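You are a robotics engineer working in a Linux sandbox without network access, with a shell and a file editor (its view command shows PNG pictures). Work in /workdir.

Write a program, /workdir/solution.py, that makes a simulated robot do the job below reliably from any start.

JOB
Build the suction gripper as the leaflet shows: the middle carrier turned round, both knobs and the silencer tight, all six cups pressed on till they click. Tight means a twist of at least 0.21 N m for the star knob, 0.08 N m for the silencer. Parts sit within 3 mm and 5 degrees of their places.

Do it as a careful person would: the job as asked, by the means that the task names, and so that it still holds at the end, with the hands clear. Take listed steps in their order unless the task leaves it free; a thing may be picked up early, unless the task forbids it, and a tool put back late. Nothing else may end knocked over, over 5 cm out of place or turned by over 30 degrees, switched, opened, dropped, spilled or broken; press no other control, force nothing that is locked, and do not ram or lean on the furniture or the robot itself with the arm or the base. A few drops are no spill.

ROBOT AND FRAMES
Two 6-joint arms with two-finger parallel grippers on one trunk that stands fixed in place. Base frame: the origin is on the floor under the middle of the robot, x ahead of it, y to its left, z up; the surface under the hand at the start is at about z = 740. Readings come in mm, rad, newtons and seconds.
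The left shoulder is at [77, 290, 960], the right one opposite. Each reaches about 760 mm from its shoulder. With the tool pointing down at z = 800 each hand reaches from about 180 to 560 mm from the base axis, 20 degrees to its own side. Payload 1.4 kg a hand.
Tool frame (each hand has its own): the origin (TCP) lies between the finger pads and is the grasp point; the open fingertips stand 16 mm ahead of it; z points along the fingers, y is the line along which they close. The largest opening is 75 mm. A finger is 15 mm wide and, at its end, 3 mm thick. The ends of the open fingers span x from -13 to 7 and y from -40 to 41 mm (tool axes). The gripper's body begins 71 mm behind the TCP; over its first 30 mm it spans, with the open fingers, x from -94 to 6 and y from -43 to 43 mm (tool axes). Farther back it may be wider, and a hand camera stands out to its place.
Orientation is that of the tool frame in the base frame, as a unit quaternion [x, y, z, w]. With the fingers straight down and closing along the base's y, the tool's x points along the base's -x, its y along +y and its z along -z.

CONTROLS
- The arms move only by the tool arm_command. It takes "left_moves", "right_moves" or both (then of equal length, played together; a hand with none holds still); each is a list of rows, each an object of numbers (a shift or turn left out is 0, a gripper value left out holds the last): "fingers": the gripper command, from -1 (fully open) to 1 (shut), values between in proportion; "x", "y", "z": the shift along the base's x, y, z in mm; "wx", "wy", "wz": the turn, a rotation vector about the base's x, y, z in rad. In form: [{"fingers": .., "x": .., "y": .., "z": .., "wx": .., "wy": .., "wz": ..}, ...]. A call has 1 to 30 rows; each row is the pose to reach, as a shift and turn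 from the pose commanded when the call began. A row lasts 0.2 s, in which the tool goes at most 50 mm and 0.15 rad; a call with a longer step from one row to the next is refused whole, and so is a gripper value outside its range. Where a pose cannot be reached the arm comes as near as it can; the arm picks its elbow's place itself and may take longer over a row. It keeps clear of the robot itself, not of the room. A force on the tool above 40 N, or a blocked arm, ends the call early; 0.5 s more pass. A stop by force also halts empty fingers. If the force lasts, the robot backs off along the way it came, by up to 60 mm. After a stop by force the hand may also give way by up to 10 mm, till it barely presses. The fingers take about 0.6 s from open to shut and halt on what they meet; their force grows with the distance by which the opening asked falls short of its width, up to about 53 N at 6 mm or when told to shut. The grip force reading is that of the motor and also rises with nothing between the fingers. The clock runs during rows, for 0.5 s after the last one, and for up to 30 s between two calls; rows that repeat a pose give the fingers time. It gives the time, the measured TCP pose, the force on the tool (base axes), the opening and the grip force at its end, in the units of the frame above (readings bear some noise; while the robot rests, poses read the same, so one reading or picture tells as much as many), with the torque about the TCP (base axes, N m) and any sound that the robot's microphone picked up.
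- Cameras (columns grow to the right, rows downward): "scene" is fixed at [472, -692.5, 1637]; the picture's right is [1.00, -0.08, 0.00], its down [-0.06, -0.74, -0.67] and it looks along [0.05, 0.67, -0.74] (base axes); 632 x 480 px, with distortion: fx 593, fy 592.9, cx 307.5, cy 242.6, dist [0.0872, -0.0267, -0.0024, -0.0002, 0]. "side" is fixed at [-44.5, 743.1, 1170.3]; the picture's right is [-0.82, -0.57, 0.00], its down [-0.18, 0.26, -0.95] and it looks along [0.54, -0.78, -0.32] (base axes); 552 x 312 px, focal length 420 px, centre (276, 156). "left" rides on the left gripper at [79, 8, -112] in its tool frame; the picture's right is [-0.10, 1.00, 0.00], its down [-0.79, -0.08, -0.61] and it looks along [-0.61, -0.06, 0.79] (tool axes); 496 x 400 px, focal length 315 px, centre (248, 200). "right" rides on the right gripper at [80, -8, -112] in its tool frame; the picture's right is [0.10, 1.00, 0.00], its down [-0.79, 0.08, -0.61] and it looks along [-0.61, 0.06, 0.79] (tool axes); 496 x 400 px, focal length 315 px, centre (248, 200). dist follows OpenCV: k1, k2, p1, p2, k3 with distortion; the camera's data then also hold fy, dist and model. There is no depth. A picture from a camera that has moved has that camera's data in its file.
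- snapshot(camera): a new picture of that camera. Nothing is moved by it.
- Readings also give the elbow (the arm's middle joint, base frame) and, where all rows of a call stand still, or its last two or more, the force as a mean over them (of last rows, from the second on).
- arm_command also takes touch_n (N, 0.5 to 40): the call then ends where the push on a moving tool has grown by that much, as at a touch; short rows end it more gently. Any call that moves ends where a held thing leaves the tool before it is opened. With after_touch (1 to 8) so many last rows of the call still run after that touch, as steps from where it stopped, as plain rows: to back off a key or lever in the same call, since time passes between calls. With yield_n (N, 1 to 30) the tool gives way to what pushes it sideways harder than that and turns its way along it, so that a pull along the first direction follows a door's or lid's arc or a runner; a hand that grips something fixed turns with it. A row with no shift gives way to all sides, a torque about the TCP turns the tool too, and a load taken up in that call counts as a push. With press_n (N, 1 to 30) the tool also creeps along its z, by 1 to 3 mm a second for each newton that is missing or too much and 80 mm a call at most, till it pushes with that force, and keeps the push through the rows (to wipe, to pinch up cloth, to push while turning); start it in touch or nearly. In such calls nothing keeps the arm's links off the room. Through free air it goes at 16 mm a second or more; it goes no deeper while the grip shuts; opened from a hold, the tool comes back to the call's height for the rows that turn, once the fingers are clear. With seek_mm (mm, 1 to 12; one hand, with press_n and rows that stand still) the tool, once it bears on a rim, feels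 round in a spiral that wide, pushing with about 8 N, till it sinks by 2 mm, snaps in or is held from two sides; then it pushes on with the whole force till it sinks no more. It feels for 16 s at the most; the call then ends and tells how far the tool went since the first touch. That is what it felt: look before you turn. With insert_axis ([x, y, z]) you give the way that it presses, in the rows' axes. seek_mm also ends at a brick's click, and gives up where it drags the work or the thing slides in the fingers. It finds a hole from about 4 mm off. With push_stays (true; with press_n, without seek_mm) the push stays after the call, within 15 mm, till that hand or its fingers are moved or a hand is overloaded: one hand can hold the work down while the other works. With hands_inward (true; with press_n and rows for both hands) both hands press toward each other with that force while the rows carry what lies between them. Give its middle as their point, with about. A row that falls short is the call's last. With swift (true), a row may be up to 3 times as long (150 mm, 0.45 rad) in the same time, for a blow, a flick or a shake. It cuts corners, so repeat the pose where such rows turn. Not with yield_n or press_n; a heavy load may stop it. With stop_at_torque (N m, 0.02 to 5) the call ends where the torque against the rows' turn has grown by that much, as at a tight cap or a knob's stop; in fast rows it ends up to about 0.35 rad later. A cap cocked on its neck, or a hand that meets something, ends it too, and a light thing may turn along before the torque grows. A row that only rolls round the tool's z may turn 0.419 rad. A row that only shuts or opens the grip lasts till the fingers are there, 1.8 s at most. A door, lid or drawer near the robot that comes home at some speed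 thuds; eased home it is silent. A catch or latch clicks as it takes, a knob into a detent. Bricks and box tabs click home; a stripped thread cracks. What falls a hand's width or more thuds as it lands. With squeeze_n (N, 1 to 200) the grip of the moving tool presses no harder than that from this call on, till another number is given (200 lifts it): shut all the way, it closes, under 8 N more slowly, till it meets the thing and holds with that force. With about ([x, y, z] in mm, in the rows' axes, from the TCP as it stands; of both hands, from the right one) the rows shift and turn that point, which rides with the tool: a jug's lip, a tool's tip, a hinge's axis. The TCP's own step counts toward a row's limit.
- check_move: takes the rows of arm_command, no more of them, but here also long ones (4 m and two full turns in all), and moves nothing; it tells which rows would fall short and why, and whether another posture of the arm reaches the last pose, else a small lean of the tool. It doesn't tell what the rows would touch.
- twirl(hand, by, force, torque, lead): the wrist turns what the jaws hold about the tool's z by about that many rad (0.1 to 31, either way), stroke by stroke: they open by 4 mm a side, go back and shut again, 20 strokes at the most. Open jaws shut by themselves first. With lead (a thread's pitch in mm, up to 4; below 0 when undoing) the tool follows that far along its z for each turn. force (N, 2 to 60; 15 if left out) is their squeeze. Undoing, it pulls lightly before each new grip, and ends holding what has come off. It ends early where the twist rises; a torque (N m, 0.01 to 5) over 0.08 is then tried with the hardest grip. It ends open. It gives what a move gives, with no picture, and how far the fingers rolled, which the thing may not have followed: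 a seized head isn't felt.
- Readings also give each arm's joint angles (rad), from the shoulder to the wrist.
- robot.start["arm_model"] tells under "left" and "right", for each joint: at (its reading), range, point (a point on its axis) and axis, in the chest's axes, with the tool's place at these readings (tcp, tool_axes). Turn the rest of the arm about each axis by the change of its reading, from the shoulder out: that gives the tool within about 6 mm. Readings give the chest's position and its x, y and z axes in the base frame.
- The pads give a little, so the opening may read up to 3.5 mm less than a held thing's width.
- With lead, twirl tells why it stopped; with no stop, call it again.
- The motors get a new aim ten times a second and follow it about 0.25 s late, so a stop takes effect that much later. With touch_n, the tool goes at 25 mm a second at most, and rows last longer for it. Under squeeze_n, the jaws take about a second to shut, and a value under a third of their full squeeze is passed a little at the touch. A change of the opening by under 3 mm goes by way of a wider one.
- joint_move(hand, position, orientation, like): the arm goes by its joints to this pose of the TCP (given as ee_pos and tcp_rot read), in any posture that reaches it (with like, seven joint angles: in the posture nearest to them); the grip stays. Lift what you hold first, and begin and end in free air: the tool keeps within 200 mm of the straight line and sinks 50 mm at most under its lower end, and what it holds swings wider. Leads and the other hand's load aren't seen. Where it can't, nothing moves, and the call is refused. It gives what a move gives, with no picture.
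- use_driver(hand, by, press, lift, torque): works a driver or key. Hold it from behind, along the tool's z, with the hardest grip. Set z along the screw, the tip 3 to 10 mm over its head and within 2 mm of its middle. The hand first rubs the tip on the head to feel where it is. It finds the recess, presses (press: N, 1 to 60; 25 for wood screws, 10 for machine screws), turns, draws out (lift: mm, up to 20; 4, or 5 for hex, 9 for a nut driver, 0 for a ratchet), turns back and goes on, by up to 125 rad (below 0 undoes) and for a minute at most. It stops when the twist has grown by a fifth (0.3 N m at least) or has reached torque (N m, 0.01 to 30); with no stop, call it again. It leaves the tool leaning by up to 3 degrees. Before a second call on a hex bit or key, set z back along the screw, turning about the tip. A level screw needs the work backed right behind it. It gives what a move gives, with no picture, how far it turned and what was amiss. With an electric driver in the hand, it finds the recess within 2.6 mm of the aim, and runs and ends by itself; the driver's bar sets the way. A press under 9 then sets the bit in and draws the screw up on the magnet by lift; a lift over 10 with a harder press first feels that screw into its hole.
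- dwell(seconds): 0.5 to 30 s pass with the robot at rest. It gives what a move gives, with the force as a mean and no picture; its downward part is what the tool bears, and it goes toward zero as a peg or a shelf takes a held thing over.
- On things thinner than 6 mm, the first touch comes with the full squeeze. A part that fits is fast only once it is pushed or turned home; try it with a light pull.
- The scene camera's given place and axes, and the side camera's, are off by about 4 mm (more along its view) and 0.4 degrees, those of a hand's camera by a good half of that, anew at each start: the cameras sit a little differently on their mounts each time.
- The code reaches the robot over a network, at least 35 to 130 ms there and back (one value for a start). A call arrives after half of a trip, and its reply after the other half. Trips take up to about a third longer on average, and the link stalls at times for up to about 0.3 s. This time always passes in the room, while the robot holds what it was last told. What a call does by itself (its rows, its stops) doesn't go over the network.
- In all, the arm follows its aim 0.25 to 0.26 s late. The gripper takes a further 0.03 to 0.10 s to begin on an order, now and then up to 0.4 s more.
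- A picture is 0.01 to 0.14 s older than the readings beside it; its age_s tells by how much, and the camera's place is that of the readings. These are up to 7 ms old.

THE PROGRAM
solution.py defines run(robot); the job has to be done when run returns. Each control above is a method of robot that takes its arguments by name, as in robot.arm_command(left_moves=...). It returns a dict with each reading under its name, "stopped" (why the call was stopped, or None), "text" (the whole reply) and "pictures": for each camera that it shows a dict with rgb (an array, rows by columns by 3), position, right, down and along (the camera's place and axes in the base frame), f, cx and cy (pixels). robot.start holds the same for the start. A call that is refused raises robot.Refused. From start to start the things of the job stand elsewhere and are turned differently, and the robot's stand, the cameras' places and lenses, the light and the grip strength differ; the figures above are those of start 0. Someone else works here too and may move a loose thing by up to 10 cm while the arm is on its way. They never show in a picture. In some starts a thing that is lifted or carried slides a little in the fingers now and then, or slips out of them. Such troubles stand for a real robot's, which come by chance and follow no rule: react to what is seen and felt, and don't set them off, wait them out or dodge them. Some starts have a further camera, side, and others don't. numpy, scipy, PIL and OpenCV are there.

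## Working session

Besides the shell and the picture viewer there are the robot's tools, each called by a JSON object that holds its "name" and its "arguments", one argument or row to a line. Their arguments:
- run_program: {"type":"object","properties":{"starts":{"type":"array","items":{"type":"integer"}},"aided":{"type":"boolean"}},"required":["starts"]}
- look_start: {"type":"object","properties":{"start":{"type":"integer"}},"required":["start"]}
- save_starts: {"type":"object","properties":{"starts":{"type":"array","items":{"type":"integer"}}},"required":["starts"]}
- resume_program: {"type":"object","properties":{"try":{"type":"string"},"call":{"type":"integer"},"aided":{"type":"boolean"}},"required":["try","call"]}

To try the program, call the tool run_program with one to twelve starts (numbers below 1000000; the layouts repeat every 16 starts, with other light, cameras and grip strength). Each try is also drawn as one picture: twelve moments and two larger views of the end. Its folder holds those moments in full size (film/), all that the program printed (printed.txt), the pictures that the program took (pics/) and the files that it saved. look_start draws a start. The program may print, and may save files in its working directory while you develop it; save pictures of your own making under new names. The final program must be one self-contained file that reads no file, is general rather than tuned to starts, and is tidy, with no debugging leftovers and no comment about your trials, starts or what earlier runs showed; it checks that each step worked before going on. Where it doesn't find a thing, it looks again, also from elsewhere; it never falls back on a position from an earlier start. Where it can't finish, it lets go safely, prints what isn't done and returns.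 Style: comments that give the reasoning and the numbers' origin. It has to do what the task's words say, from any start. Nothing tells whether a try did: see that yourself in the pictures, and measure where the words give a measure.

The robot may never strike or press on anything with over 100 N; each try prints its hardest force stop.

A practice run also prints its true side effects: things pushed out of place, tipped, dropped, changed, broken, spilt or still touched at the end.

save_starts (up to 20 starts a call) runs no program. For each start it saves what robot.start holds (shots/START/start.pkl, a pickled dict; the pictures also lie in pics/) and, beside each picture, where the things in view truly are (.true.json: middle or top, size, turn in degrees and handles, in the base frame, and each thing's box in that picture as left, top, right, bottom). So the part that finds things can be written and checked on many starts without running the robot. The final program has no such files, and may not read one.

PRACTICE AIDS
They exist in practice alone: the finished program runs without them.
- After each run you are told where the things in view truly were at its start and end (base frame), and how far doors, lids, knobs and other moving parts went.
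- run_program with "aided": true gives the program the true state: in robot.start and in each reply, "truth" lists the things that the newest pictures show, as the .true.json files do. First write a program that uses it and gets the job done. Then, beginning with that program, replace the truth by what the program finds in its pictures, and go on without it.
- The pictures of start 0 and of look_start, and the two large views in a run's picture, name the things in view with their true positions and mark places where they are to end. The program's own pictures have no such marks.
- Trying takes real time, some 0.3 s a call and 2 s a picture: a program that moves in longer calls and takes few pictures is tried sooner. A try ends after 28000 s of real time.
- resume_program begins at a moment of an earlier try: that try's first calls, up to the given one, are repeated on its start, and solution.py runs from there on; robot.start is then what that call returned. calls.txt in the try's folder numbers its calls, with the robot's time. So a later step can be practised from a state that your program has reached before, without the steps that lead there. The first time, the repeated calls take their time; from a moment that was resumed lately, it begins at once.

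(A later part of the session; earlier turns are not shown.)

```bash
cd /workdir; cat src/m0_head.py src/m1_shapes.py src/m2_view.py
```

```text
"""Builds the suction gripper of the leaflet: carriers, clamp bar, star knobs, silencer and cups.

The arms are soft and their readings are off by several degrees, so nothing is placed by readings alone.
Outline models of the parts are fitted to the hand cameras' pictures, the bolted-down base serves as the
calibration target, and the last millimetre of each joint is found by touch.

Lengths are in mm, angles in rad, forces in N. A pose is a 4 x 4 matrix.
"""
import itertools

import cv2
import numpy as np
from scipy.spatial.transform import Rotation

DEG = np.pi / 180
UP = np.array([0., 0., 1.])


# ---------------------------------------------------------------- poses

def rot(axis, angle):
    """Rotation about the x (0), y (1) or z (2) axis."""
    c, s = np.cos(angle), np.sin(angle)
    i, j = (axis + 1) % 3, (axis + 2) % 3
    R = np.eye(3)
    R[i, i], R[i, j], R[j, i], R[j, j] = c, -s, s, c
    return R


def frame(R=np.eye(3), p=(0, 0, 0)):
    T = np.eye(4)
    T[:3, :3], T[:3, 3] = R, p
    return T


def flat(x, y, z, yaw=0.):
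    return frame(rot(2, yaw), (x, y, z))


def from_axes(axes, p):
    """Pose from three axes that are given with few decimals, so not quite square."""
    return frame(Rotation.from_matrix(np.transpose(axes)).as_matrix(), p)


def inv(T):
    return frame(T[:3, :3].T, -T[:3, :3].T @ T[:3, 3])


def apply(T, X):
    return np.asarray(X) @ T[:3, :3].T + T[:3, 3]


def moved(T, shift):
    return frame(T[:3, :3], T[:3, 3] + shift)


def nudge(T, d):
    """T shifted by d[:3] and turned about its own origin by the rotation vector d[3:]."""
    return frame(Rotation.from_rotvec(d[3:]).as_matrix() @ T[:3, :3], T[:3, 3] + d[:3])


def gap(A, B):
    """The nudge that takes B to A."""
    return np.r_[A[:3, 3] - B[:3, 3], Rotation.from_matrix(A[:3, :3] @ B[:3, :3].T).as_rotvec()]


def yaw_of(T):
    return np.arctan2(T[1, 0] - T[0, 1], T[0, 0] + T[1, 1])


def wrap(angle, period=2 * np.pi):
    return (angle + period / 2) % period - period / 2


def norm(v):
    return np.linalg.norm(v, axis=-1)


def trust(mm, degrees, axes=np.eye(3)):
    """Information matrix of a pose that is known to so many mm and degrees (one number or one per axis)."""
    both = np.kron(np.eye(2), axes)
    return both @ np.diag(np.r_[np.ones(3) * mm, np.ones(3) * degrees * DEG] ** -2.) @ both.T


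DOWN = np.diag([-1., 1., -1.])


def hand(heading=0., lean=0., side=0.):
    """Tool orientation: fingers down, leaning so that they point toward the heading, tilted to one side."""
    return rot(2, heading) @ rot(0, side) @ rot(1, -lean) @ DOWN


# ---------------------------------------------------------------- shapes

def ring(x0, x1, y0, y1, z):
    return np.array([[x0, y0, z], [x1, y0, z], [x1, y1, z], [x0, y1, z]], float)


def box(x0, x1, y0, y1, z0, z1):
    return [(ring(x0, x1, y0, y1, z0), ring(x0, x1, y0, y1, z1))]


def lathe(x, y, *profile, n=24):
    """Cone frustums through the (radius, height) points of the profile; a radius may vary round the rim."""
    a = np.arange(n) * 2 * np.pi / n
    grow = np.cos(np.pi / n) ** -.67        # the polygon then has the circle's mean radius
    rings = [np.c_[x + r * grow * np.cos(a), y + r * grow * np.sin(a), np.full(n, z)] for r, z in profile]
    return [(lo, hi) for lo, hi in zip(rings, rings[1:]) if hi[0, 2] > lo[0, 2]]


def spot(x, y, r, z):
    """A circle drawn on a level face."""
    return lathe(x, y, (r, z), (r, z + .01))


def patch(a, b, c, d, step):
    """Points about a step apart on the quadrangle with the opposite sides a-b and c-d."""
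    u, v = ((np.arange(n) + .5) / n for n in (int(norm(a - b) / step) + 1, int(norm(a - c) / step) + 1))
    u, v = u[:, None, None], v[None, :, None]
    return ((a * u + b * (1 - u)) * v + (c * u + d * (1 - u)) * (1 - v)).reshape(-1, 3)


class Shape:
    """A union of convex solids, each spanned by a lower and an upper ring of corners.

    The solids are given by colour. Those named 'unseen' hide what is behind them and are in the way,
    but their edges are too faint or too rough to fit to; 'lines' have edges but no sure colour. Wires are bare edges.
    """
    FACES = 26      # 24 sides and two ends at most

    def __init__(self, wires=(), **coloured):
        self.solids = [solid for solids in coloured.values() for solid in solids]
        self.colours = [colour for colour, solids in coloured.items() for _ in solids]
        self.planes = np.zeros((len(self.solids), self.FACES, 4))
        self.planes[:, :, 3] = 1e9
        self.balls = np.zeros((len(self.solids), 4))
        self.samples = None
        corners, edges, k = [], [np.zeros((0, 5), int)], 0
        for s, (lo, hi) in enumerate(self.solids):
            n = len(lo)
            i, j, one = np.arange(n), (np.arange(n) + 1) % n, np.ones(n, int)
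            both = np.vstack([lo, hi])
            middle = both.mean(0)
            N = np.vstack([np.cross(hi[j] - lo, hi - lo[j]), np.cross(lo, lo[j]).sum(0), np.cross(hi, hi[j]).sum(0)])
            C = np.vstack([(lo + lo[j] + hi + hi[j]) / 4, lo.mean(0), hi.mean(0)])
            N *= (np.sign(((C - middle) * N).sum(1)) / norm(N))[:, None]
            self.planes[s, :n + 2] = np.c_[N, (N * C).sum(1)]
            self.balls[s] = np.r_[middle, norm(both - middle).max()]
            if self.colours[s] != 'unseen':
                # An edge is: two corners, the two faces that meet there, and whether it is a sharp one.
                f = self.FACES * s
                edges.append(np.c_[k + n + i, k + n + j, f + i, (f + n + 1) * one, one])
                if norm(hi[0] - lo[0]) > .02:
                    edges.append(np.c_[k + i, k + j, f + i, (f + n) * one, one])
                    edges.append(np.c_[k + j, k + n + j, f + i, f + j, one * (n == 4)])
            corners.append(both)
            k += 2 * n
        for wire in wires:
            i, one = k + np.arange(len(wire) - 1), np.ones(len(wire) - 1, int)
            edges.append(np.c_[i, i + 1, -one, -one, one])
            corners.append(wire)
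            k += len(wire)
        self.corners, self.edges = np.vstack(corners), np.vstack(edges)
        self.half = np.ptp(self.corners, axis=0) / 2
        self.middle = self.corners.min(0) + self.half

    def skin(self):
        """Points at most 5 mm apart all over the surface, and the colour at each."""
        if self.samples is None:
            points, colours = [], []
            for (lo, hi), colour in zip(self.solids, self.colours):
                n = len(lo)
                quads = [(lo[i], lo[i - 1], hi[i], hi[i - 1]) for i in range(0, n, 1 + n // 20)]
                quads += [end[[0, n // 4, 3 * n // 4, n // 2]] for end in (lo, hi)]
                points.append(np.vstack([patch(*quad, 5.) for quad in quads]))
                colours += [colour] * len(points[-1])
            self.samples = np.vstack(points), np.array(colours)
        return self.samples

    def hides(self, eye, X, margin):
        """For each point, whether the shape (grown by the margin) cuts the line of sight to it."""
        length = norm(X - eye)
        ray, centre = (X - eye) / length[:, None], self.balls[:, :3] - eye
        along, radius = ray @ centre.T, self.balls[:, 3] + 2 * abs(margin)
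        i, s = np.nonzero((norm(centre) ** 2 - along ** 2 < radius ** 2) & (along - radius < length[:, None]))
        P = self.planes[s]
        slope = np.einsum('kfj,kj->kf', P[:, :, :3], ray[i])
        t = (P[:, :, 3] + margin - P[:, :, :3] @ eye) / np.where(abs(slope) < 1e-9, 1e-9, slope)
        enter, leave = np.where(slope < -1e-9, t, -1e9).max(1), np.where(slope < -1e-9, 1e9, t).min(1)
        hidden = np.zeros(len(X), bool)
        hidden[i[(enter < leave) & (enter < length[i]) & (leave > 0)]] = True
        return hidden

    def distance(self, X, most):
        """How far the nearest of the points stays outside the shape (never overrated), up to `most`."""
        X = X[(abs(X - self.middle) < self.half + most).all(1)]
        for (lo, hi), planes, ball in zip(self.solids, self.planes, self.balls):
            near = X[((X - ball[:3]) ** 2) @ np.ones(3) < (ball[3] + most) ** 2]
            if len(near):
                most = min(most, (planes[:len(lo) + 2, :3] @ near.T - planes[:len(lo) + 2, 3:]).max(0).min())
        return most


def joined(*parts):
    """One shape made of several, each given with its pose."""
    coloured = {}
    for shape, T in parts:
        for (lo, hi), colour in zip(shape.solids, shape.colours):
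            coloured.setdefault(colour, []).append((apply(T, lo), apply(T, hi)))
    return Shape(**coloured)


# All sizes below were measured on the parts in hand camera pictures, to about 0.3 mm.
# The base's frame lies on top of its plate, x toward the ejector; a part's frame lies under its middle.
TABLE, PLATE = 740., 800.           # heights of the mat and of the base's plate
SLOT, PIN, PIN_TOP = 50., 20.9, 10.     # the pairs of pins stand at y = 0, +-SLOT and x = +-PIN
STUD, STUD_TOP = 89.05, 39.7
NIPPLE, NIPPLE_TOP = 97., 6.8
CARRIER_TOP, STEM = 16., 39.05     # the tall stem stands at x = STEM, the short one opposite
BAR_TOP, BOARD_TOP = 11.9, 10.

BASE = Shape(
    pale=box(-51.2, 51.2, -103.55, 103.55, -18.2, 0),
    dark=box(51.2, 110.4, -11.9, 11.9, -22.9, -1)
    + [s for y in (-SLOT, 0, SLOT) for s in spot(0, y, 6.95, 0)]
    + [s for y in (-SLOT, 0, SLOT) for x in (-PIN, PIN) for s in lathe(x, y, (2.4, 0), (2.4, PIN_TOP), n=12)]
    + [s for y in (-STUD, STUD) for s in lathe(0, y, (3.45, 0), (3.45, STUD_TOP), n=16)],
    brass=lathe(NIPPLE, 0, (4.8, -1), (4.8, NIPPLE_TOP)),
    unseen=box(-56, 56, -56, 56, TABLE - PLATE, -52) + box(-25, 25, -25, 25, -52, -18) + box(63, 83, -36, 0, -21, -3))
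CARRIER = Shape(
    grey=box(-50, 50, -11, 11, 0, CARRIER_TOP) + spot(-PIN, 0, 2.9, CARRIER_TOP) + spot(PIN, 0, 2.9, CARRIER_TOP),
    brass=lathe(-STEM, 0, (6.55, 20), (6.55, 25.6), (3.6, 25.6), (3.6, 33), n=16)
    + lathe(STEM, 0, (5.3, 20), (5.3, 43.5), (2.2, 43.5), (2.2, 50.7), n=16),
    unseen=[s for x in (-STEM, STEM) for s in lathe(x, 0, (8.5, CARRIER_TOP), (8.5, 20), n=12)])
BAR = Shape(red=box(-103, 103, -9, 9, 0, BAR_TOP), lines=spot(-STUD, 0, 4.5, BAR_TOP) + spot(STUD, 0, 4.5, BAR_TOP))
STAR = np.tile([17, 15.4, 13.8, 15.4], 6)
KNOB = Shape(dark=lathe(0, 0, (9.6, 0), (9.6, 8.4), (STAR, 8.4), (STAR, 21.1)) + spot(0, 0, 3.85, 22.31),
             brass=spot(0, 0, 6.9, 22.3))
ANY_KNOB = Shape(unseen=lathe(0, 0, (9.6, 0), (9.6, 8.4), (17, 8.4), (17, 22.3)))      # turned nobody knows how
SILENCER = Shape(dark=lathe(0, 0, (11.2, 0), (11.2, 9.95)), pale=lathe(0, 0, (11.2, 9.95), (11.2, 45)))
LARGE_CUP = Shape(blue=lathe(0, 0, (6.75, 0), (6.75, 10), (13.35, 13), (9.35, 17.55), (13.5, 23.3), (13.5, 24)))
SMALL_CUP = Shape(orange=lathe(0, 0, (5.7, 0), (5.7, 8.45), (9.3, 11.5), (7.4, 15.3), (9.3, 18.3), (9.3, 19)))
BOARD_PIECE = Shape(unseen=lathe(0, 0, (34, -BOARD_TOP), (34, 0)))      # the part of the peg board under one cup

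# The hand cameras in their tool frames, and the rim of a finger as they see it (y from the pad outward).
MOUNT = {side: from_axes([[-.097 * s, .9952, 0], [-.787, -.077 * s, -.612], [-.609, -.06 * s, .7908]], [79.5, 7.8 * s, -111.4])
         for side, s in (('left', 1), ('right', -1))}
FINGER_RIM = np.array([[5.78, 23.96, -51.66], [5.7, 7.69, -12.5], [5.54, 2.7, 15.62], [4.69, 0, 15.42],
                       [-7.12, -.34, 12.72], [-45.84, 1.36, -29.31]])
# Cuts through a finger: z, the x of its back edge, its thickness. Its front edge runs straight at x = 5.7.
FINGER_CUTS = [(-66, -90, 24), (-52, -90, 24), (-40, -56, 17), (-12.5, -31, 7.7), (15.6, -5, 2.7)]
GRIPPERS = {}


def gripper(opening):
    """The hand in its tool frame: body, motor, camera and the two wedge-shaped fingers."""
    half = round(opening) / 2
    if half not in GRIPPERS:
        solids = box(-94, 6, -43, 43, -100, -62) + box(-74, -14, -30, 30, -190, -100) + box(70, 103, -19, 19, -137, -105)
        for side in (-1, 1):
            cuts = [ring(back, 5.7, side * half, side * (half + thick), z) for z, back, thick in FINGER_CUTS]
            solids += zip(cuts, cuts[1:])
        GRIPPERS[half] = Shape(unseen=solids[:2] + solids[3:]), Shape(unseen=solids)
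    return GRIPPERS[half]


# ---------------------------------------------------------------- pictures

MAT = np.array([96., 124., 105.])       # the mat's colour where the base's plate looks plain grey


class Fit:
    """A pose found in a picture: its information matrix, and how many of the outline's points lie on edges."""

    def __init__(self, pose, information=np.zeros((6, 6)), hits=0, points=0):
        self.pose, self.information, self.hits, self.score = pose, information, hits, 0.
        self.share = hits / max(points, 1)
        self.merit = self.share * hits ** .3        # a good share counts for more the longer the outline is


class View:
    """A picture and the pose of its camera. `cover` lists (shape, pose) of what is known to block the sight."""
    PAD = 100

    def __init__(self, picture, pose=None, cover=()):
        self.rgb = picture['rgb']
        self.size = np.array(self.rgb.shape[1::-1])
        self.pose = from_axes([picture[k] for k in ('right', 'down', 'along')], picture['position']) if pose is None else pose
        self.f = np.array([picture['f'], picture.get('fy', picture['f'])])
        self.c = np.array([picture['cx'], picture['cy']]) - .5
        self.dist = np.array(picture.get('dist', np.zeros(5)), float)
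        self.cover = list(cover)
        self.smooth = cv2.GaussianBlur(self.rgb.astype(np.float32), (0, 0), .6)
        self.gx, self.gy = cv2.Scharr(self.smooth, -1, 1, 0) / 32, cv2.Scharr(self.smooth, -1, 0, 1) / 32
        self.responses, self.masks = {}, None

    def project(self, X):
        P = apply(inv(self.pose), X)
        x, y = (P[..., i] / np.maximum(P[..., 2], 5.) for i in (0, 1))
        k1, k2, p1, p2, k3 = self.dist
        r = np.minimum(x * x + y * y, 1.)
        return np.stack([x * k + 2 * p1 * x * y + p2 * (r + 2 * x * x),
                         y * k + 2 * p2 * x * y + p1 * (r + 2 * y * y)], -1) * self.f + self.c

    def on_level(self, pixel, z):
        """The point at height z that shows at this pixel."""
        K = np.array([[self.f[0], 0, self.c[0]], [0, self.f[1], self.c[1]], [0, 0, 1]])
        ray = self.pose[:3, :3] @ np.r_[cv2.undistortPoints(np.array([[pixel]], float), K, self.dist).ravel(), 1]
        return self.pose[:3, 3] + ray * (z - self.pose[2, 3]) / min(ray[2], -.01)

    def visible(self, shape, T, X, others, bare=False):
        """Which of the shape's points X show; `bare` asks as if the picture had no rim and nothing in front."""
        W, eye = apply(T, X), self.pose[:3, 3]
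        uv = self.project(W)
        ok = (((uv > 3) & (uv < self.size - 4)).all(1) & (apply(inv(self.pose), W)[:, 2] > 20)) | bare
        blockers = [] if bare else [(s, U, 1.) for s, U in self.cover] + [(s, U, .3) for s, U in others]
        for blocker, U, margin in [(shape, T, -.08)] + blockers:
            ok[ok] = ~blocker.hides(apply(inv(U), eye), apply(inv(U), W[ok]), margin)
        return ok

    def outline(self, shape, T, others, spacing=2., bare=False):
        """Visible points on the shape's rims and sharp edges, some pixels apart, and the edges' directions."""
        planes = shape.planes.reshape(-1, 4)
        front = np.r_[planes[:, :3] @ apply(inv(T), self.pose[:3, 3]) > planes[:, 3], True]
        a, b, f, g, sharp = shape.edges.T
        keep = (front[f] != front[g]) | (front[f] & (sharp > 0))
        A, B = shape.corners[a[keep]], shape.corners[b[keep]]
        length = np.minimum(norm(self.project(apply(T, A)) - self.project(apply(T, B))), 900) + 1e-9
        end = np.cumsum(length)
        along = np.arange(spacing / 2, end[-1], spacing)
        e = np.searchsorted(end, along)
        X = B[e] + (A - B)[e] * ((end[e] - along) / length[e])[:, None]
        ok = self.visible(shape, T, X, others, bare)
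        D = (A - B)[e[ok]]
        return X[ok], D / norm(D)[:, None]

    def normals(self, T, X, D):
        uv = self.project(apply(T, X))
        t = self.project(apply(T, X + .1 * D)) - uv
        return uv, np.c_[t[:, 1], -t[:, 0]] / (norm(t)[:, None] + 1e-12)

    def nearest_edges(self, uv, n, reach):
        """Along each normal: the offset and the contrast of the likeliest edge that runs the right way."""
        s = np.arange(-np.ceil(2 * reach) - 1, np.ceil(2 * reach) + 2) / 2
        line = (uv[:, None] + s[:, None] * n[:, None]).astype(np.float32)
        gx, gy = (cv2.remap(g, line, None, cv2.INTER_CUBIC) for g in (self.gx, self.gy))
        nx, ny = n[:, 0, None, None], n[:, 1, None, None]
        across, askew = norm(gx * nx + gy * ny), norm(gx * ny - gy * nx)
        before, here, after = across[:, :-2], across[:, 1:-1], across[:, 2:]
        peak = (here >= before) & (here > after) & (here > 4) & (askew[:, 1:-1] < .6 * here)    # grain stays under 4
        offset = s[1:-1] + peak * .25 * (before - after) / np.minimum(before + after - 2 * here, -1e-6)
        score = peak * np.sqrt(here) * np.exp(-1.5 * (offset / reach) ** 2)
        best = np.arange(len(uv)), score.argmax(1)
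        return offset[best], here[best] * (score[best] > 0)

    def fit(self, shape, T, information, others=(), prior=None, reaches=(5, 4, 3, 2, 1.5, 1.5)):
        """Pulls the outline onto the picture's edges by robust least squares, with a prior on the pose."""
        prior = T if prior is None else prior
        for k, reach in enumerate(reaches):
            if k % 2 == 0:
                X, D = self.outline(shape, T, others)
                if len(X) < 8:
                    return Fit(T)
            uv, n = self.normals(T, X, D)
            offset, contrast = self.nearest_edges(uv, n, reach)
            goal = uv + offset[:, None] * n
            for _ in range(4):
                W = apply(T, X)
                P = apply(inv(self.pose), W)
                miss = ((goal - self.project(W)) * n).sum(1)
                m = n * self.f / P[:, 2:]
                pull = np.c_[m, -(m * P[:, :2]).sum(1) / P[:, 2]] @ self.pose[:3, :3].T
                J = np.c_[pull, np.cross(W - T[:3, 3], pull)]
                weight = contrast / (contrast + 15) / (1 + (miss / (.3 * reach)) ** 2) / .6 ** 2
                H = J.T @ (J * weight[:, None])
                T = nudge(T, np.linalg.solve(H + information, J.T @ (weight * miss) + information @ gap(prior, T)))
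        return Fit(T, H, int(((contrast > 0) & (abs(miss) < .8)).sum()), len(X))

    def response(self, slack):
        """For eight directions, how clear an edge lies within `slack` pixels of each pixel."""
        if slack not in self.responses:
            maps = []
            for angle in np.arange(8) * np.pi / 8:
                c, s = float(np.cos(angle)), float(np.sin(angle))
                m = np.maximum(norm(self.gx * c + self.gy * s) - norm(self.gx * s - self.gy * c) - 2, 0)
                m = cv2.dilate(m / (m + 12), cv2.getStructuringElement(cv2.MORPH_ELLIPSE, (2 * slack + 1,) * 2))
                maps.append(np.pad(cv2.GaussianBlur(m, (0, 0), 1 + slack / 3), self.PAD))
            self.responses[slack] = maps
        return self.responses[slack]

    def search(self, shape, guesses, reach, information, others=(), slack=3, keep=4, prior=None):
        """Slides each guess's outline over the picture by up to `reach` mm, then fits the best few."""
        reach = int(min(self.PAD, reach * self.f[0] / norm(apply(guesses[0], shape.middle) - self.pose[:3, 3])))
        maps, stride, span, slid = self.response(slack), 1 + (slack > 1), 2 * reach + 1, []
        for T in guesses:
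            X, D = self.outline(shape, T, others, spacing=max(2., slack + 1.))
            if len(X) < 8:
                continue
            uv, n = self.normals(T, X, D)
            ways = np.round(np.arctan2(n[:, 1], n[:, 0]) * 8 / np.pi).astype(int) % 8
            total = sum(maps[way][v:v + span:stride, u:u + span:stride]
                        for (u, v), way in zip(np.round(uv).astype(int) + self.PAD - reach, ways))
            pixels = np.array(np.unravel_index(total.argmax(), total.shape))[::-1] * stride - reach
            depth = apply(inv(self.pose) @ T, X.mean(0))[2]
            slid.append((total.max() / len(X) ** .8, moved(T, self.pose[:3, :2] @ (pixels / self.f * depth)), T))
        slid.sort(key=lambda s: -s[0])
        reaches = (2 * slack + 2, slack + 3, slack + 2, 3, 2, 2, 1.5, 1.5)
        fits = [self.fit(shape, T, information, others, guess if prior is None else prior, reaches) for _, T, guess in slid[:keep]]
        return max(fits, key=lambda f: f.merit, default=Fit(guesses[0]))

    def mask(self, colour):
        """Pixels of a colour, after the mat's green has been used to take out the camera's colour cast."""
        if self.masks is None:
            h, s, v = cv2.split(cv2.cvtColor(self.smooth, cv2.COLOR_RGB2HSV))
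            green = (h > 90) & (h < 195) & (s > .15) & (v > 50)
            mat = np.median(self.smooth[green], 0) if green.mean() > .02 else MAT
            even = (self.smooth * (MAT / mat)).astype(np.float32)
            h, s, v = cv2.split(cv2.cvtColor(even, cv2.COLOR_RGB2HSV))
            greenness = np.log(even + 3) @ [-.5, 1, -.5]        # 0.21 on the mat, 0 on grey
            grey = ((greenness < .11) & (s < .3)) | (v < 55)
            self.masks = dict(
                brass=(h > 28) & (h < 70) & (s > .27) & (v > 55),
                red=((h < 12) | (h > 335)) & (s > .45) & (v > 30),
                orange=(h > 4) & (h < 28) & (s > .45) & (v > 50),
                blue=(h > 200) & (h < 240) & (s > .45) & (v > 40),
                grey=grey, pale=grey & (v > 115), dark=grey & (v < 150))
        return self.masks[colour]

    def paint(self, shape, T, others=(), quick=False):
        """How well the picture has the shape's colours where it should, from 0 to 1."""
        X, colours = (a[::3 if quick else 1] for a in shape.skin())
        ok = (colours != 'unseen') & (colours != 'lines')
        ok[ok] = self.visible(shape, T, X[ok], others)
        u, v = np.round(self.project(apply(T, X[ok]))).astype(int).T
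        agree = [self.mask(c)[v, u][colours[ok] == c] for c in set(colours[ok])]
        weights = [len(a) ** .5 for a in agree]
        return np.average([a.mean() for a in agree], weights=weights) if agree else 0.

    def blobs(self, colour, z, smallest, largest):
        """The middles (pixels) of the patches of a colour whose area in mm2, at height z, lies in the range."""
        _, _, stats, middles = cv2.connectedComponentsWithStats(self.mask(colour).astype(np.uint8))
        found = []
        for pixels, middle in zip(stats[1:, cv2.CC_STAT_AREA], middles[1:]):
            point = self.on_level(middle, z)
            if pixels > 2 and smallest < pixels * (apply(inv(self.pose), point)[2] / self.f[0]) ** 2 < largest:
                found.append(middle)
        return found
```

```bash
cd /workdir; cat src/m3_find.py src/m4_arm.py
```

```text
# ---------------------------------------------------------------- finding parts

class Kind:
    """What is known of a sort of part.

    marks:  (colour, point) of the patches that give it away in a picture
    period: the turn about its z after which it looks the same; 0 for a round part
    width:  what the fingers span when they hold it
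    grip:   the height at which the pads' middle belongs; the fingertips reach 8.5 mm lower
    level:  the height that it stands on
    """

    def __init__(self, name, count, shape, marks, period, width, grip, level=TABLE):
        self.name, self.count, self.shape, self.marks = name, count, shape, marks
        self.period, self.width, self.grip, self.level = period, width, grip, level
        self.round = period < np.pi


CARRIERS = Kind('cup carrier', 3, CARRIER, [('brass', (STEM, 0, 33)), ('brass', (-STEM, 0, 25))], 2 * np.pi, 22, 11.5)
BARS = Kind('clamp bar', 1, BAR, [('red', (x, 0, 8)) for x in (0, -40, 40)], np.pi, 18, 10.5)
KNOBS = Kind('star knob', 2, KNOB, [('dark', (0, 0, 15)), ('brass', (0, 0, 22))], np.pi / 3, 34, 15)
SILENCERS = Kind('silencer', 1, SILENCER, [('pale', (0, 0, 29))], 0, 22.4, 34)
LARGE_CUPS = Kind('large suction cup', 3, LARGE_CUP, [('blue', (0, 0, 16))], 0, 27, 16, TABLE + BOARD_TOP)
SMALL_CUPS = Kind('small suction cup', 3, SMALL_CUP, [('orange', (0, 0, 12))], 0, 18.6, 13, TABLE + BOARD_TOP)
KINDS = [BARS, CARRIERS, LARGE_CUPS, SMALL_CUPS, KNOBS, SILENCERS]
AREAS = dict(brass=(15, 700), red=(500, 9000), dark=(400, 3000), pale=(400, 2200), blue=(200, 1400), orange=(80, 800))


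def judged(view, shape, fit, others):
    """Gives the fit its score: edges and colours have to agree, and a fair part of the thing has to show."""
    whole = len(view.outline(shape, fit.pose, (), bare=True)[0])
    fit.score = fit.share * view.paint(shape, fit.pose, others) * min(1., fit.hits / max(.35 * whole, 30))
    return fit


def detect(view, kind, others, z_error):
    """Every part of this kind that the picture shows, the clearest first."""
    found = []
    yaws = np.arange(0, kind.period - .01, min(15 * DEG, kind.period / (4 if kind.round else 36))) if kind.period else [0]
    for colour in sorted({c for c, _ in kind.marks}):
        marks = [np.array(p, float) for c, p in kind.marks if c == colour]
        for pixel in view.blobs(colour, kind.level + marks[0][2], *AREAS[colour]):
            spots = [view.on_level(pixel, kind.level + mark[2]) for mark in marks]
            if not (250 < spots[0][0] < 800 and abs(spots[0][1]) < 520):
                continue
            guesses = [flat(*(at - rot(2, yaw) @ mark), yaw) for at, mark in zip(spots, marks) for yaw in yaws]
            paints = np.array([view.paint(kind.shape, T, quick=True) for T in guesses])
            best = [guesses[i] for i in np.argsort(-paints)[:4] if paints[i] > .3]
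            if best:
                fit = view.search(kind.shape, best, 10., trust((20, 20, z_error), (.3, .3, 20)), others, slack=1)
                found.append(judged(view, kind.shape, fit, others))
    kept = []
    for fit in sorted(found, key=lambda f: -f.score):
        if fit.score > .4 and all(norm(fit.pose[:3, 3] - other.pose[:3, 3]) > kind.width for other in kept):
            kept.append(fit)
    return kept


# ---------------------------------------------------------------- arms

class Setback(Exception):
    """A step has not worked out. Whoever catches this looks again and has another go."""


class Linkage:
    """An arm's kinematics in closed form: swing, shoulder, elbow, wrist pitch, wrist tilt, roll.

    The angles count from an upright, straight arm; lengths and limits come from the robot's own model.
    """

    def __init__(self, start, side):
        model, used = start['arm_model'][side], [0, 1, 3, 4, 5, 6]      # the model's third joint is a dummy
        point = np.array(model['point'])[used] + start['chest position']
        axis = np.array(model['axis'])[used]
        tool = from_axes(model['tool_axes'], np.add(model['tcp'], start['chest position']))
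        wrist = point[4] + axis[4] * ((point[5] - point[4]) @ axis[4])
        self.foot = np.r_[point[0, :2], point[1, 2]]
        self.out = norm(point[1] - self.foot)
        self.upper, self.fore, self.drop = norm(np.diff(np.vstack([point[1:4], wrist]), axis=0))
        self.wrist = apply(inv(tool), wrist)
        self.home = self.ik(tool)
        sense = np.sign((self.jacobian(self.home)[3:].T * axis).sum(1))
        leeway = (np.array(model['range']) - np.array(model['at'])[:, None])[used]
        self.limits = np.sort(self.home[:, None] + sense[:, None] * leeway, axis=1).T

    def fk(self, q):
        pitch = np.cumsum(q[1:4])
        length = np.array([self.upper, self.fore, -self.drop])
        R = rot(2, q[0]) @ rot(1, pitch[2]) @ rot(0, q[4]) @ rot(2, q[5]) @ DOWN
        wrist = self.foot + rot(2, q[0]) @ [self.out + length @ np.sin(pitch), 0, length @ np.cos(pitch)]
        return frame(R, wrist - R @ self.wrist)

    def ik(self, T):
        """Joint angles with the elbow up; out of reach, the elbow comes out as 0."""
        x, y, z = apply(T, self.wrist) - self.foot
        swing = np.arctan2(y, x)
        R = rot(2, -swing) @ T[:3, :3] @ DOWN
        pitch, tilt, roll = np.arctan2(R[0, 2], R[2, 2]), -np.arcsin(R[1, 2]), np.arctan2(R[1, 0], R[1, 1])
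        r, h = np.hypot(x, y) - self.out + self.drop * np.sin(pitch), z + self.drop * np.cos(pitch)
        c = (r * r + h * h - self.upper ** 2 - self.fore ** 2) / (2 * self.upper * self.fore)
        elbow = np.arccos(min(max(c, -1), 1))
        shoulder = np.arctan2(r, h) - np.arctan2(self.fore * np.sin(elbow), self.upper + self.fore * np.cos(elbow))
        return np.array([swing, shoulder, elbow, pitch - shoulder - elbow, tilt, roll])

    def jacobian(self, q):
        T = self.fk(q)
        return np.array([gap(self.fk(q + d), T) for d in np.eye(6) * 1e-5]).T * 1e5


class Arm:
    """One arm with its camera. Poses are true ones, as far as the calibration knows; q is what the motors read."""
    # Measured on the robot: how far each joint trails its aim when it moves, and how hard it pulls (N mm per rad).
    FRICTION = np.array([3.5, 18, 11, 11, 8, 7]) * 1e-3
    STIFFNESS = np.array([80, 80, 80, 10, 10, 10]) * 1e3
    SLACK = np.array([.5, 1.5, .8, 1., 1.5, 3]) * 1e-3      # a joint is left alone for less: about 0.3 mm sideways

    def __init__(self, robot, side):
        self.robot, self.side, self.links = robot, side, Linkage(robot.start, side)
        self.error = np.zeros(9)        # what the six joints' readings lack, and a shift of the whole arm
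        self.sightings, self.mount = [], MOUNT[side]
        self.load, self.hold = None, None       # the thing in the fingers, and its pose in the tool frame
        self.parked = False
        self.read(robot.start)
        self.aim, self.bias = self.q, np.zeros(6)

    def read(self, reply):
        self.reply, self.opening = reply, reply[self.side + '_gripper_width']
        R = Rotation.from_quat(reply[self.side + '_tcp_rot']).as_matrix()
        self.q = self.links.ik(frame(R, reply[self.side + '_ee_pos']))

    def pose(self, q=None, error=None):
        error = self.error if error is None else error
        return moved(self.links.fk((self.q if q is None else q) + error[:6]), error[6:])

    def joints(self, T):
        return self.links.ik(moved(T, -self.error[6:])) - self.error[:6]

    def outward(self, point):
        """The heading from the shoulder to a point."""
        return np.arctan2(*(point - self.links.foot - self.error[6:])[1::-1])

    def strain(self, T):
        """0 for an easy pose, growing as the elbow straightens or a joint nears its stop; infinite out of reach."""
        q = self.joints(T)
        elbow = min(q[2], q[2] + self.error[2])
        room = min((q - self.links.limits[0]).min(), (self.links.limits[1] - q).min()) - abs(self.error[5])
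        if elbow < .25 or room < .04:
            return np.inf
        return 10 * max(0, .65 - elbow) + 10 * max(0, .2 - room)

    # -------- seeing

    def look(self):
        picture = self.robot.snapshot(camera=self.side)['pictures'][self.side]
        return View(picture, self.pose() @ self.mount, [(gripper(self.opening)[0], self.pose())])

    def find_mount(self):
        """Where the camera really sits, from the outline of the open fingers."""
        view = self.look()
        view.pose, view.cover = MOUNT[self.side], []
        fingers = Shape(wires=[(FINGER_RIM + [0, self.opening / 2, 0]) * [1, s, 1] for s in (-1, 1)])
        guesses = [frame(p=view.pose[:3, 2] * d) for d in (-5, -2.5, 0, 2.5, 5)]
        fit = view.search(fingers, guesses, 7., trust(3, .15), slack=1, prior=np.eye(4))
        note('mount', view, [(fingers, fit)], gap=gap(fit.pose, np.eye(4)))  #dev
        if fit.share > .4:
            self.mount = inv(fit.pose) @ MOUNT[self.side]

    def learn(self, fit, true_pose):
        """Refits the arm's errors to all sightings of the base so far."""
        spread = np.linalg.inv(fit.information + trust(50, 20)) + np.linalg.inv(trust(.7, .25))     # the gears have play
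        self.sightings.append((self.q, inv(self.pose()) @ fit.pose, np.linalg.cholesky(np.linalg.inv(spread)).T))
        # The joints' zeros are off by up to some degrees, but so that the hand is about right at the home pose.
        at_home = self.links.jacobian(self.links.home * [0, 1, 1, 1, 1, 1])[:3]

        def misses(error):
            seen = [weight @ gap(self.pose(q, error) @ seen, true_pose) for q, seen, weight in self.sightings]
            return np.concatenate(seen + [error[:6] / [.01, .02, .02, .07, .04, .04], (error[6:] + at_home @ error[:6]) / 12])

        for _ in range(4):
            miss = misses(self.error)
            J = np.array([misses(self.error + d) - miss for d in np.eye(9) * 1e-5]).T * 1e5
            self.error = self.error - np.linalg.lstsq(J, miss, rcond=None)[0]
        note('learn', side=self.side, error=self.error * np.r_[[1e3] * 6, 1, 1, 1], miss=(misses(self.error) ** 2).sum())  #dev

    # -------- moving

    def play(self, aims, opening=None, **options):
        """Sends the joint aims, one row each, and more rows where a step would be too long for one."""
        rows = [self.aim]
        for aim in aims:
            step = gap(self.links.fk(aim), self.links.fk(rows[-1]))
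            n = int(max(norm(step[:3]) / 45, norm(step[3:]) / .14)) + 1
            rows += list(np.linspace(rows[-1], aim, n + 1)[1:])
        self.parked = False
        for first in range(1, len(rows), 30):
            start = self.links.fk(self.aim)
            moves = [dict(zip(('x', 'y', 'z', 'wx', 'wy', 'wz'), gap(self.links.fk(q), start).tolist()))
                     for q in rows[first:first + 30]]
            if opening is not None:
                moves[0]['fingers'] = float(np.clip(1 - opening / 37.5, -1, 1))
            self.read(self.robot.arm_command(**{self.side + '_moves': moves}, **options))
            self.aim = self.q if self.reply['stopped'] else rows[first:first + 30][-1]
            note('play', side=self.side, aim=self.aim, q=self.q, bias=self.bias, quiet=True)  #dev
            if self.reply['stopped']:
                return False
        return True

    def follow(self, path, rest=1, free=True, **options):
        """Goes through the joint angles of the path, each joint aimed ahead by as much as it trails."""
        at, aims = self.q, []
        aim = np.clip(self.aim, at + self.bias - self.FRICTION, at + self.bias + self.FRICTION)
        for q in path:
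            moves = abs(q - at) > self.SLACK
            aim = np.where(moves, q + self.bias + self.FRICTION * np.sign(q - at), aim)
            at = np.where(moves, q, at)
            aims.append(aim)
        if not self.play(aims + [aim] * rest, **options):
            raise Setback('the %s arm was stopped: %s' % (self.side, self.reply['stopped']))
        note('follow', side=self.side, at=at, q=self.q, free=free, n=len(path), path=np.array(path), quiet=True)  #dev
        if free:
            self.bias = np.clip(self.bias + .5 * (at - self.q), -2 * self.FRICTION - .01, 2 * self.FRICTION + .01)

    def line(self, T, step, start=None):
        """Joint angles along the straight way to T, up to `step` mm apart and closer toward the ends."""
        start = self.pose() if start is None else start
        way = gap(T, start)
        return [self.joints(nudge(start, s * way)) for s in eased(max(norm(way[:3]), 300 * norm(way[3:])) / step)]

    def go(self, T, step=10., **options):
        self.follow(self.line(T, step), **options)

    def arc_to(self, T, point):
        """The turns of the shoulder and the three wrist joints that bring a point of the tool to its place at T."""
        J, here = self.links.jacobian(self.q + self.error[:6]), self.pose()
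        J[:3] += np.cross(J[3:].T, here[:3, :3] @ point).T
        step = np.zeros(6)
        step[[1, 3, 4, 5]] = np.linalg.solve(J[np.ix_([0, 1, 2, 5], [1, 3, 4, 5])],
                                             np.r_[apply(T, point) - apply(here, point), gap(T, here)[5]])
        return step

    def trim(self, T, point, roll):
        """Lines the tool up so that the shoulder alone will take it to T.

        With all joints at work the hand lands 1 to 2 mm off, since they jerk each other out of their friction.
        The light wrist joints alone place it to about 0.4 mm.
        """
        way = np.zeros(6)
        for _ in range(8):
            step = self.arc_to(T, point)
            note('trim', step=step * 1e3, lag=(self.aim - self.q - self.bias) * 1e3, quiet=True)  #dev
            moves = abs(step) > [1, 1, 1, .0018, .0022, .005 if roll else 1]
            if not moves.any():
                break
            again = self.aim + step + .1 * self.FRICTION * way
            afresh = self.q + self.bias + step + .7 * self.FRICTION * np.sign(step)
            aim = np.where(moves, np.where(np.sign(step) == way, again, afresh), self.aim)
            way = np.where(moves, np.sign(step), way)
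            self.play([(self.aim + aim) / 2, aim])

    def dip(self, T, point, beyond):
        """Lowers the tool by the shoulder alone to T and so many mm beyond; gives how far beyond it has got."""
        lever = norm(self.pose()[:2, 3] - self.links.foot[:2])
        turn = self.arc_to(T, point)[1] + beyond / lever
        self.follow([self.q + [0, s * turn, 0, 0, 0, 0] for s in eased(turn * lever / 2.5)], free=False)
        return (apply(T, point) - apply(self.pose(), point))[2]

    def fingers(self, opening, **options):
        self.play([self.aim] * 3, opening, **options)


def eased(steps):
    """Shares of a way, from just after 0 to 1, that start and end at half the mean speed."""
    s = np.linspace(0, 1, int(1.3 * steps) + 2)[1:]
    return .5 * s + .25 * (1 - np.cos(np.pi * s))
```

```bash
cd /workdir; cat src/m5_bench.py src/m6_plan.py
```

```text
# ---------------------------------------------------------------- the bench, and ways to take a thing from it

PADS = np.array([0, 0, 8.])     # the middle of the finger pads in the tool frame
HOVER = 70.                     # how far back from a grasp the hand first stops to look


def backed(T, distance):
    return moved(T, -distance * T[:3, 2])


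class Thing:
    def __init__(self, kind, pose):
        self.kind, self.shape, self.pose = kind, kind.shape, pose
        self.state = 'loose'    # or 'held', or 'mounted'


class Grasp:
    """The tool's pose in a part's frame: while the fingers close, and once the part has settled against the pads."""

    def __init__(self, kind, heading, lean, side=0., along=0.):
        self.heading, self.lean, self.along, self.plain = heading, lean, along, side == 0 and along == 0
        # Only a bar that is held 25 mm short of its middle shows its near hole to the camera.
        point = rot(2, heading) @ [along - 25 * (kind is BARS), 0, kind.grip]
        self.closing, self.holding = (frame(R, point - R @ PADS) for R in (hand(heading, lean, side), hand(heading, lean)))
        # A lean near 20 degrees sets the wedge-shaped fingers upright and keeps the camera high.
        self.cost = ((lean / DEG - 20) / 20) ** 2 + (side / DEG / 7) ** 2 + abs(along) / 8


def grasps(kind):
    headings = np.arange(0, 360, 20 if kind.round else 180) * DEG
    leans = np.arange(-20, 50, 5) * DEG
    sides = np.array([0, -10, 10] if kind.round else [0, -7, 7, -14, 14, -21, 21, -28, 28]) * DEG
    alongs = {BARS: [0, -20, 25, -45, 50, 75, 95], CARRIERS: [0, -12, 12]}.get(kind, [0])
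    return sorted((Grasp(kind, *way) for way in itertools.product(headings, leans, sides, alongs)), key=lambda g: g.cost)


class Bench:
    """What stands where, and how much room that leaves the hand."""

    def __init__(self):
        self.base, self.assembly, self.things = None, BASE, []

    def loose(self, kind=None):
        return [t for t in self.things if t.state == 'loose' and kind in (None, t.kind)]

    def add(self, slot):
        self.assembly = joined((self.assembly, np.eye(4)), (ANY_KNOB if slot.kind is KNOBS else slot.kind.shape, slot.pose))

    def solids(self, but=None):
        return [(self.assembly, self.base)] + [(t.shape, t.pose) for t in self.loose() if t is not but]

    def points(self, but=None):
        solids = self.solids(but) + [(BOARD_PIECE, t.pose) for t in self.loose() if t.pose[2, 3] > TABLE + 6]
        return np.vstack([apply(T, shape.skin()[0]) for shape, T in solids])

    @staticmethod
    def room(T, opening, points, most, load=None, hold=None):
        """The least distance, up to `most`, from the hand and its load to the points and, fingers apart, the mat."""
        hull = gripper(opening)[1]
        most = min(most, apply(T, hull.corners[hull.corners[:, 2] < -20])[:, 2].min() - TABLE)
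        near = apply(inv(T), points)
        most = hull.distance(near, most)
        return load.shape.distance(apply(inv(hold), near), most) if load else most

    def crowding(self, T, kind, points, upright=False):
        """The cost of a grasp pose's nearness to other things, on the way in too; infinite under 2 mm."""
        way_in = [moved(T, UP * d) if upright else backed(T, d) for d in (0, 15, 35, HOVER)]
        room = 12.
        for U in way_in:
            room = self.room(U, kind.width + 14, points, room)
            if room < 2:
                return np.inf
        return (12 - room) ** 2 / 12

    def way(self, arm, T):
        """Joint angles that take the arm to T: up, over and down, no higher than is needed for 20 mm of room."""
        points, here = self.points(), arm.pose()
        for level in (0, 860, 890, 920, 950, 980):
            rise, fall = (self.raised(arm, U, level) for U in (here, T))
            a, b = arm.joints(rise), arm.joints(fall)
            over = [a + s * (b - a) for s in eased(max(abs(b - a) / [.08, .08, .1, .13, .13, .14]))]
            poses = [arm.pose(q) for q in np.linspace(a, b, 3 * len(over))]
            low = min(U[2, 3] for U in poses) < TABLE + 60
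            if not low and all(self.room(U, arm.opening, points, 20, arm.load, arm.hold) >= 20 for U in poses):
                break
        return ((arm.line(rise, 30) if rise is not here else []) + over
                + (arm.line(T, 25, fall) if fall is not T else []))

    @staticmethod
    def raised(arm, T, level):
        """T lifted to the level, and drawn in toward the shoulder as far as the arm's reach demands."""
        if level < T[2, 3] + 5:
            return T
        inward = -rot(2, arm.outward(T[:3, 3]))[:, 0]
        lifted = (moved(T, UP * (level - T[2, 3]) + inward * d) for d in range(0, 200, 10))
        return next((U for U in lifted if arm.strain(U) < np.inf), T)


# ---------------------------------------------------------------- places in the assembly, and plans to fill them

class Slot:
    """A part's place in the base's frame. `rise`: how far above it the part first meets its pin, stud or stem."""

    def __init__(self, name, kind, pose, rise, twist=None):
        self.name, self.kind, self.pose, self.rise, self.twist = name, kind, pose, rise, twist
        self.thing = None


def leaflet_slots():
    """The leaflet's steps in their order. The tall stems point to the ejector, but for the middle carrier's."""
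    rows = [('right', -SLOT, 1), ('middle', 0, -1), ('left', SLOT, 1)]
    on_bar = CARRIER_TOP + BAR_TOP
    return (
        [Slot(name + ' carrier', CARRIERS, flat(0, y, 0, 0 if way > 0 else np.pi), PIN_TOP) for name, y, way in rows]
        + [Slot('clamp bar', BARS, flat(0, 0, CARRIER_TOP, np.pi / 2), STUD_TOP - CARRIER_TOP)]
        + [Slot(name + ' knob', KNOBS, flat(0, y, on_bar), STUD_TOP - on_bar, .21) for name, y in (('right', -STUD), ('left', STUD))]
        + [Slot('silencer', SILENCERS, flat(NIPPLE, 0, -1), NIPPLE_TOP + 1, .08)]
        + [Slot(name + ' large cup', LARGE_CUPS, flat(-way * STEM, y, 25.6), 7.4) for name, y, way in rows[::-1]]
        + [Slot(name + ' small cup', SMALL_CUPS, flat(way * STEM, y, 43.5), 7.2) for name, y, way in rows[::-1]])


def turned(T, point, angle):
    """T turned about the vertical through the point."""
    return flat(*point, angle) @ moved(T, -point)


def heading_of(T):
    return np.arctan2(-T[0, 1], T[1, 1])


def cheapest(offers, surcharge):
    """The best (cost, choice) of the offers. The surcharge is slow to work out, so it is asked only while it can matter."""
    best = np.inf, None
    for cost, choice in sorted(offers, key=lambda offer: offer[0]):
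        if cost >= best[0]:
            break
        cost += surcharge(*choice)
        if cost < best[0]:
            best = cost, choice
    return best


class Planner:
    """Chooses arm, grasp and, where no one grasp serves both ends, a free spot on the mat to change the grip."""
    DETOUR = 6.     # what putting a thing down and taking it again counts, in the units of the grasps' costs

    def __init__(self, bench, arms):
        self.bench, self.arms, self.grasps = bench, arms, {kind: grasps(kind) for kind in KINDS}

    @staticmethod
    def reaching(arm, T):
        """The cost of taking or leaving a part with the tool at T, as far as the arm's reach goes."""
        cost = arm.strain(T)
        return cost if cost == np.inf else cost + (arm.strain(backed(T, HOVER)) + arm.strain(moved(T, UP * 25))) / 2

    def sweep(self, arm, T, axis, kind, points):
        """How far the hand can turn about a screw's axis from T, clockwise (below 0) and back."""
        ends = []
        for step in (-5 * DEG, 5 * DEG):
            angle = 0.
            while abs(angle) < 89 * DEG:
                U = turned(T, axis, angle + step)
                if arm.strain(U) > 3.5 or self.bench.room(U, kind.width + 14, points, 6) < 6:
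                    break
                angle += step
            ends.append(angle)
        return ends

    def ending(self, arm, slot, hold, points):
        """The cost of fitting a part that is held so, and the part's best pose in the base's frame."""
        base, kind = self.bench.base, slot.kind
        axis = apply(base, slot.pose[:3, 3])
        if kind is BARS and (inv(hold) @ np.r_[PADS, 1])[0] * np.cos(heading_of(inv(hold))) > -12:
            return np.inf, None     # neither hole would show
        points = points[points[:, 2] > axis[2] + 1.5]       # the fingers stay above what the part sits on
        if kind.round:
            straight = arm.outward(axis) - heading_of(base @ slot.pose @ inv(hold))
            turns = [(straight + a * DEG, abs(a) / 20) for a in (0, -20, 20, -40, 40)]
        else:
            turns = [(a, 0) for a in np.arange(0, 6, kind.period)]
        offers = []
        for turn, cost in turns:
            goal = slot.pose @ flat(0, 0, 0, turn)
            T = base @ goal @ inv(hold)
            offers.append((cost + arm.strain(T) + arm.strain(moved(T, UP * (slot.rise + 12))), (goal, T)))
        cost, choice = cheapest(offers, lambda goal, T: self.bench.crowding(T, kind, points, upright=True))
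        if choice and slot.twist:
            stroke = np.ptp(self.sweep(arm, choice[1], axis, kind, points))
            cost += 5 / stroke if stroke > 25 * DEG else np.inf
        return cost, choice and choice[0]

    def plan(self, slot, things):
        """(arm, thing, grasp, spot) or None. A spot is where the thing has to be put down first."""
        kind, endings = slot.kind, {}
        points = {thing: self.bench.points(thing) for thing in things + [None]}

        def ending(arm, grasp):
            key = (arm, grasp.lean) if kind.round else (arm, grasp.lean, grasp.heading, grasp.along)
            if key not in endings:
                endings[key] = self.ending(arm, slot, inv(grasp.holding), points[None])[0]
            return endings[key]

        def crowding(arm, thing, grasp):
            return self.bench.crowding(thing.pose @ grasp.closing, kind, points[thing])

        offers = [(grasp.cost + self.reaching(arm, thing.pose @ grasp.closing), (arm, thing, grasp))
                  for arm, thing, grasp in itertools.product(self.arms, things, self.grasps[kind])]
        offers = [offer for offer in offers if offer[0] < np.inf]
        direct = cheapest([(cost + ending(way[0], way[2]), way) for cost, way in offers], crowding)
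        takings = [cheapest([offer for offer in offers if offer[1][0] is arm], crowding) for arm in self.arms]
        finals = sorted(((g.cost + ending(arm, g), (arm, g)) for g in self.grasps[kind] for arm in self.arms
                         if g.plain and not (kind.round and g.heading)), key=lambda offer: offer[0])[:6]
        note('plan', direct=direct[0], take=[t[0] for t in takings], final=finals[0][0])  #dev
        relay = None
        if direct[0] > min(cost for cost, _ in takings) + finals[0][0] + self.DETOUR:
            relay = self.relay(kind, [taking for taking in takings if taking[1]], finals, points)
        return relay or (direct[1] and direct[1] + (None,))

    def relay(self, kind, takings, finals, points):
        """The first leg of the cheapest way over a free spot, from which a final grasp can take the thing."""
        def lying(arm, grasp, x, y, yaw):
            return flat(x, y, TABLE, arm.outward(np.array([x, y, 0])) - grasp.heading if kind.round else yaw)

        def crowding(arm, thing, grasp, spot, retake):
            return (20 * (30 - kind.shape.distance(apply(inv(spot), points[thing]), 30))
                    + sum(self.bench.crowding(T, kind, points[thing]) for T in (spot @ grasp.holding, retake)))

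        offers = []
        yaws = [0] if kind.round else np.arange(0, kind.period - .01, 15 * DEG)
        for x, y, yaw in itertools.product(range(330, 500, 40), range(-360, 401, 40), yaws):
            for cost, (arm, thing, grasp) in takings:
                spot = lying(arm, grasp, x, y, yaw)
                cost += self.reaching(arm, spot @ grasp.holding) + norm(thing.pose[:2, 3] - (x, y)) / 200
                for more, (other, final) in finals if cost < np.inf else ():
                    for turn in (0, np.pi) if kind is BARS else (0,):
                        retake = lying(other, final, x, y, yaw + turn) @ final.holding
                        offers.append((cost + more + self.reaching(other, retake), (arm, thing, grasp, spot, retake)))
        choice = cheapest(offers, crowding)[1]
        return choice and choice[:4]
```

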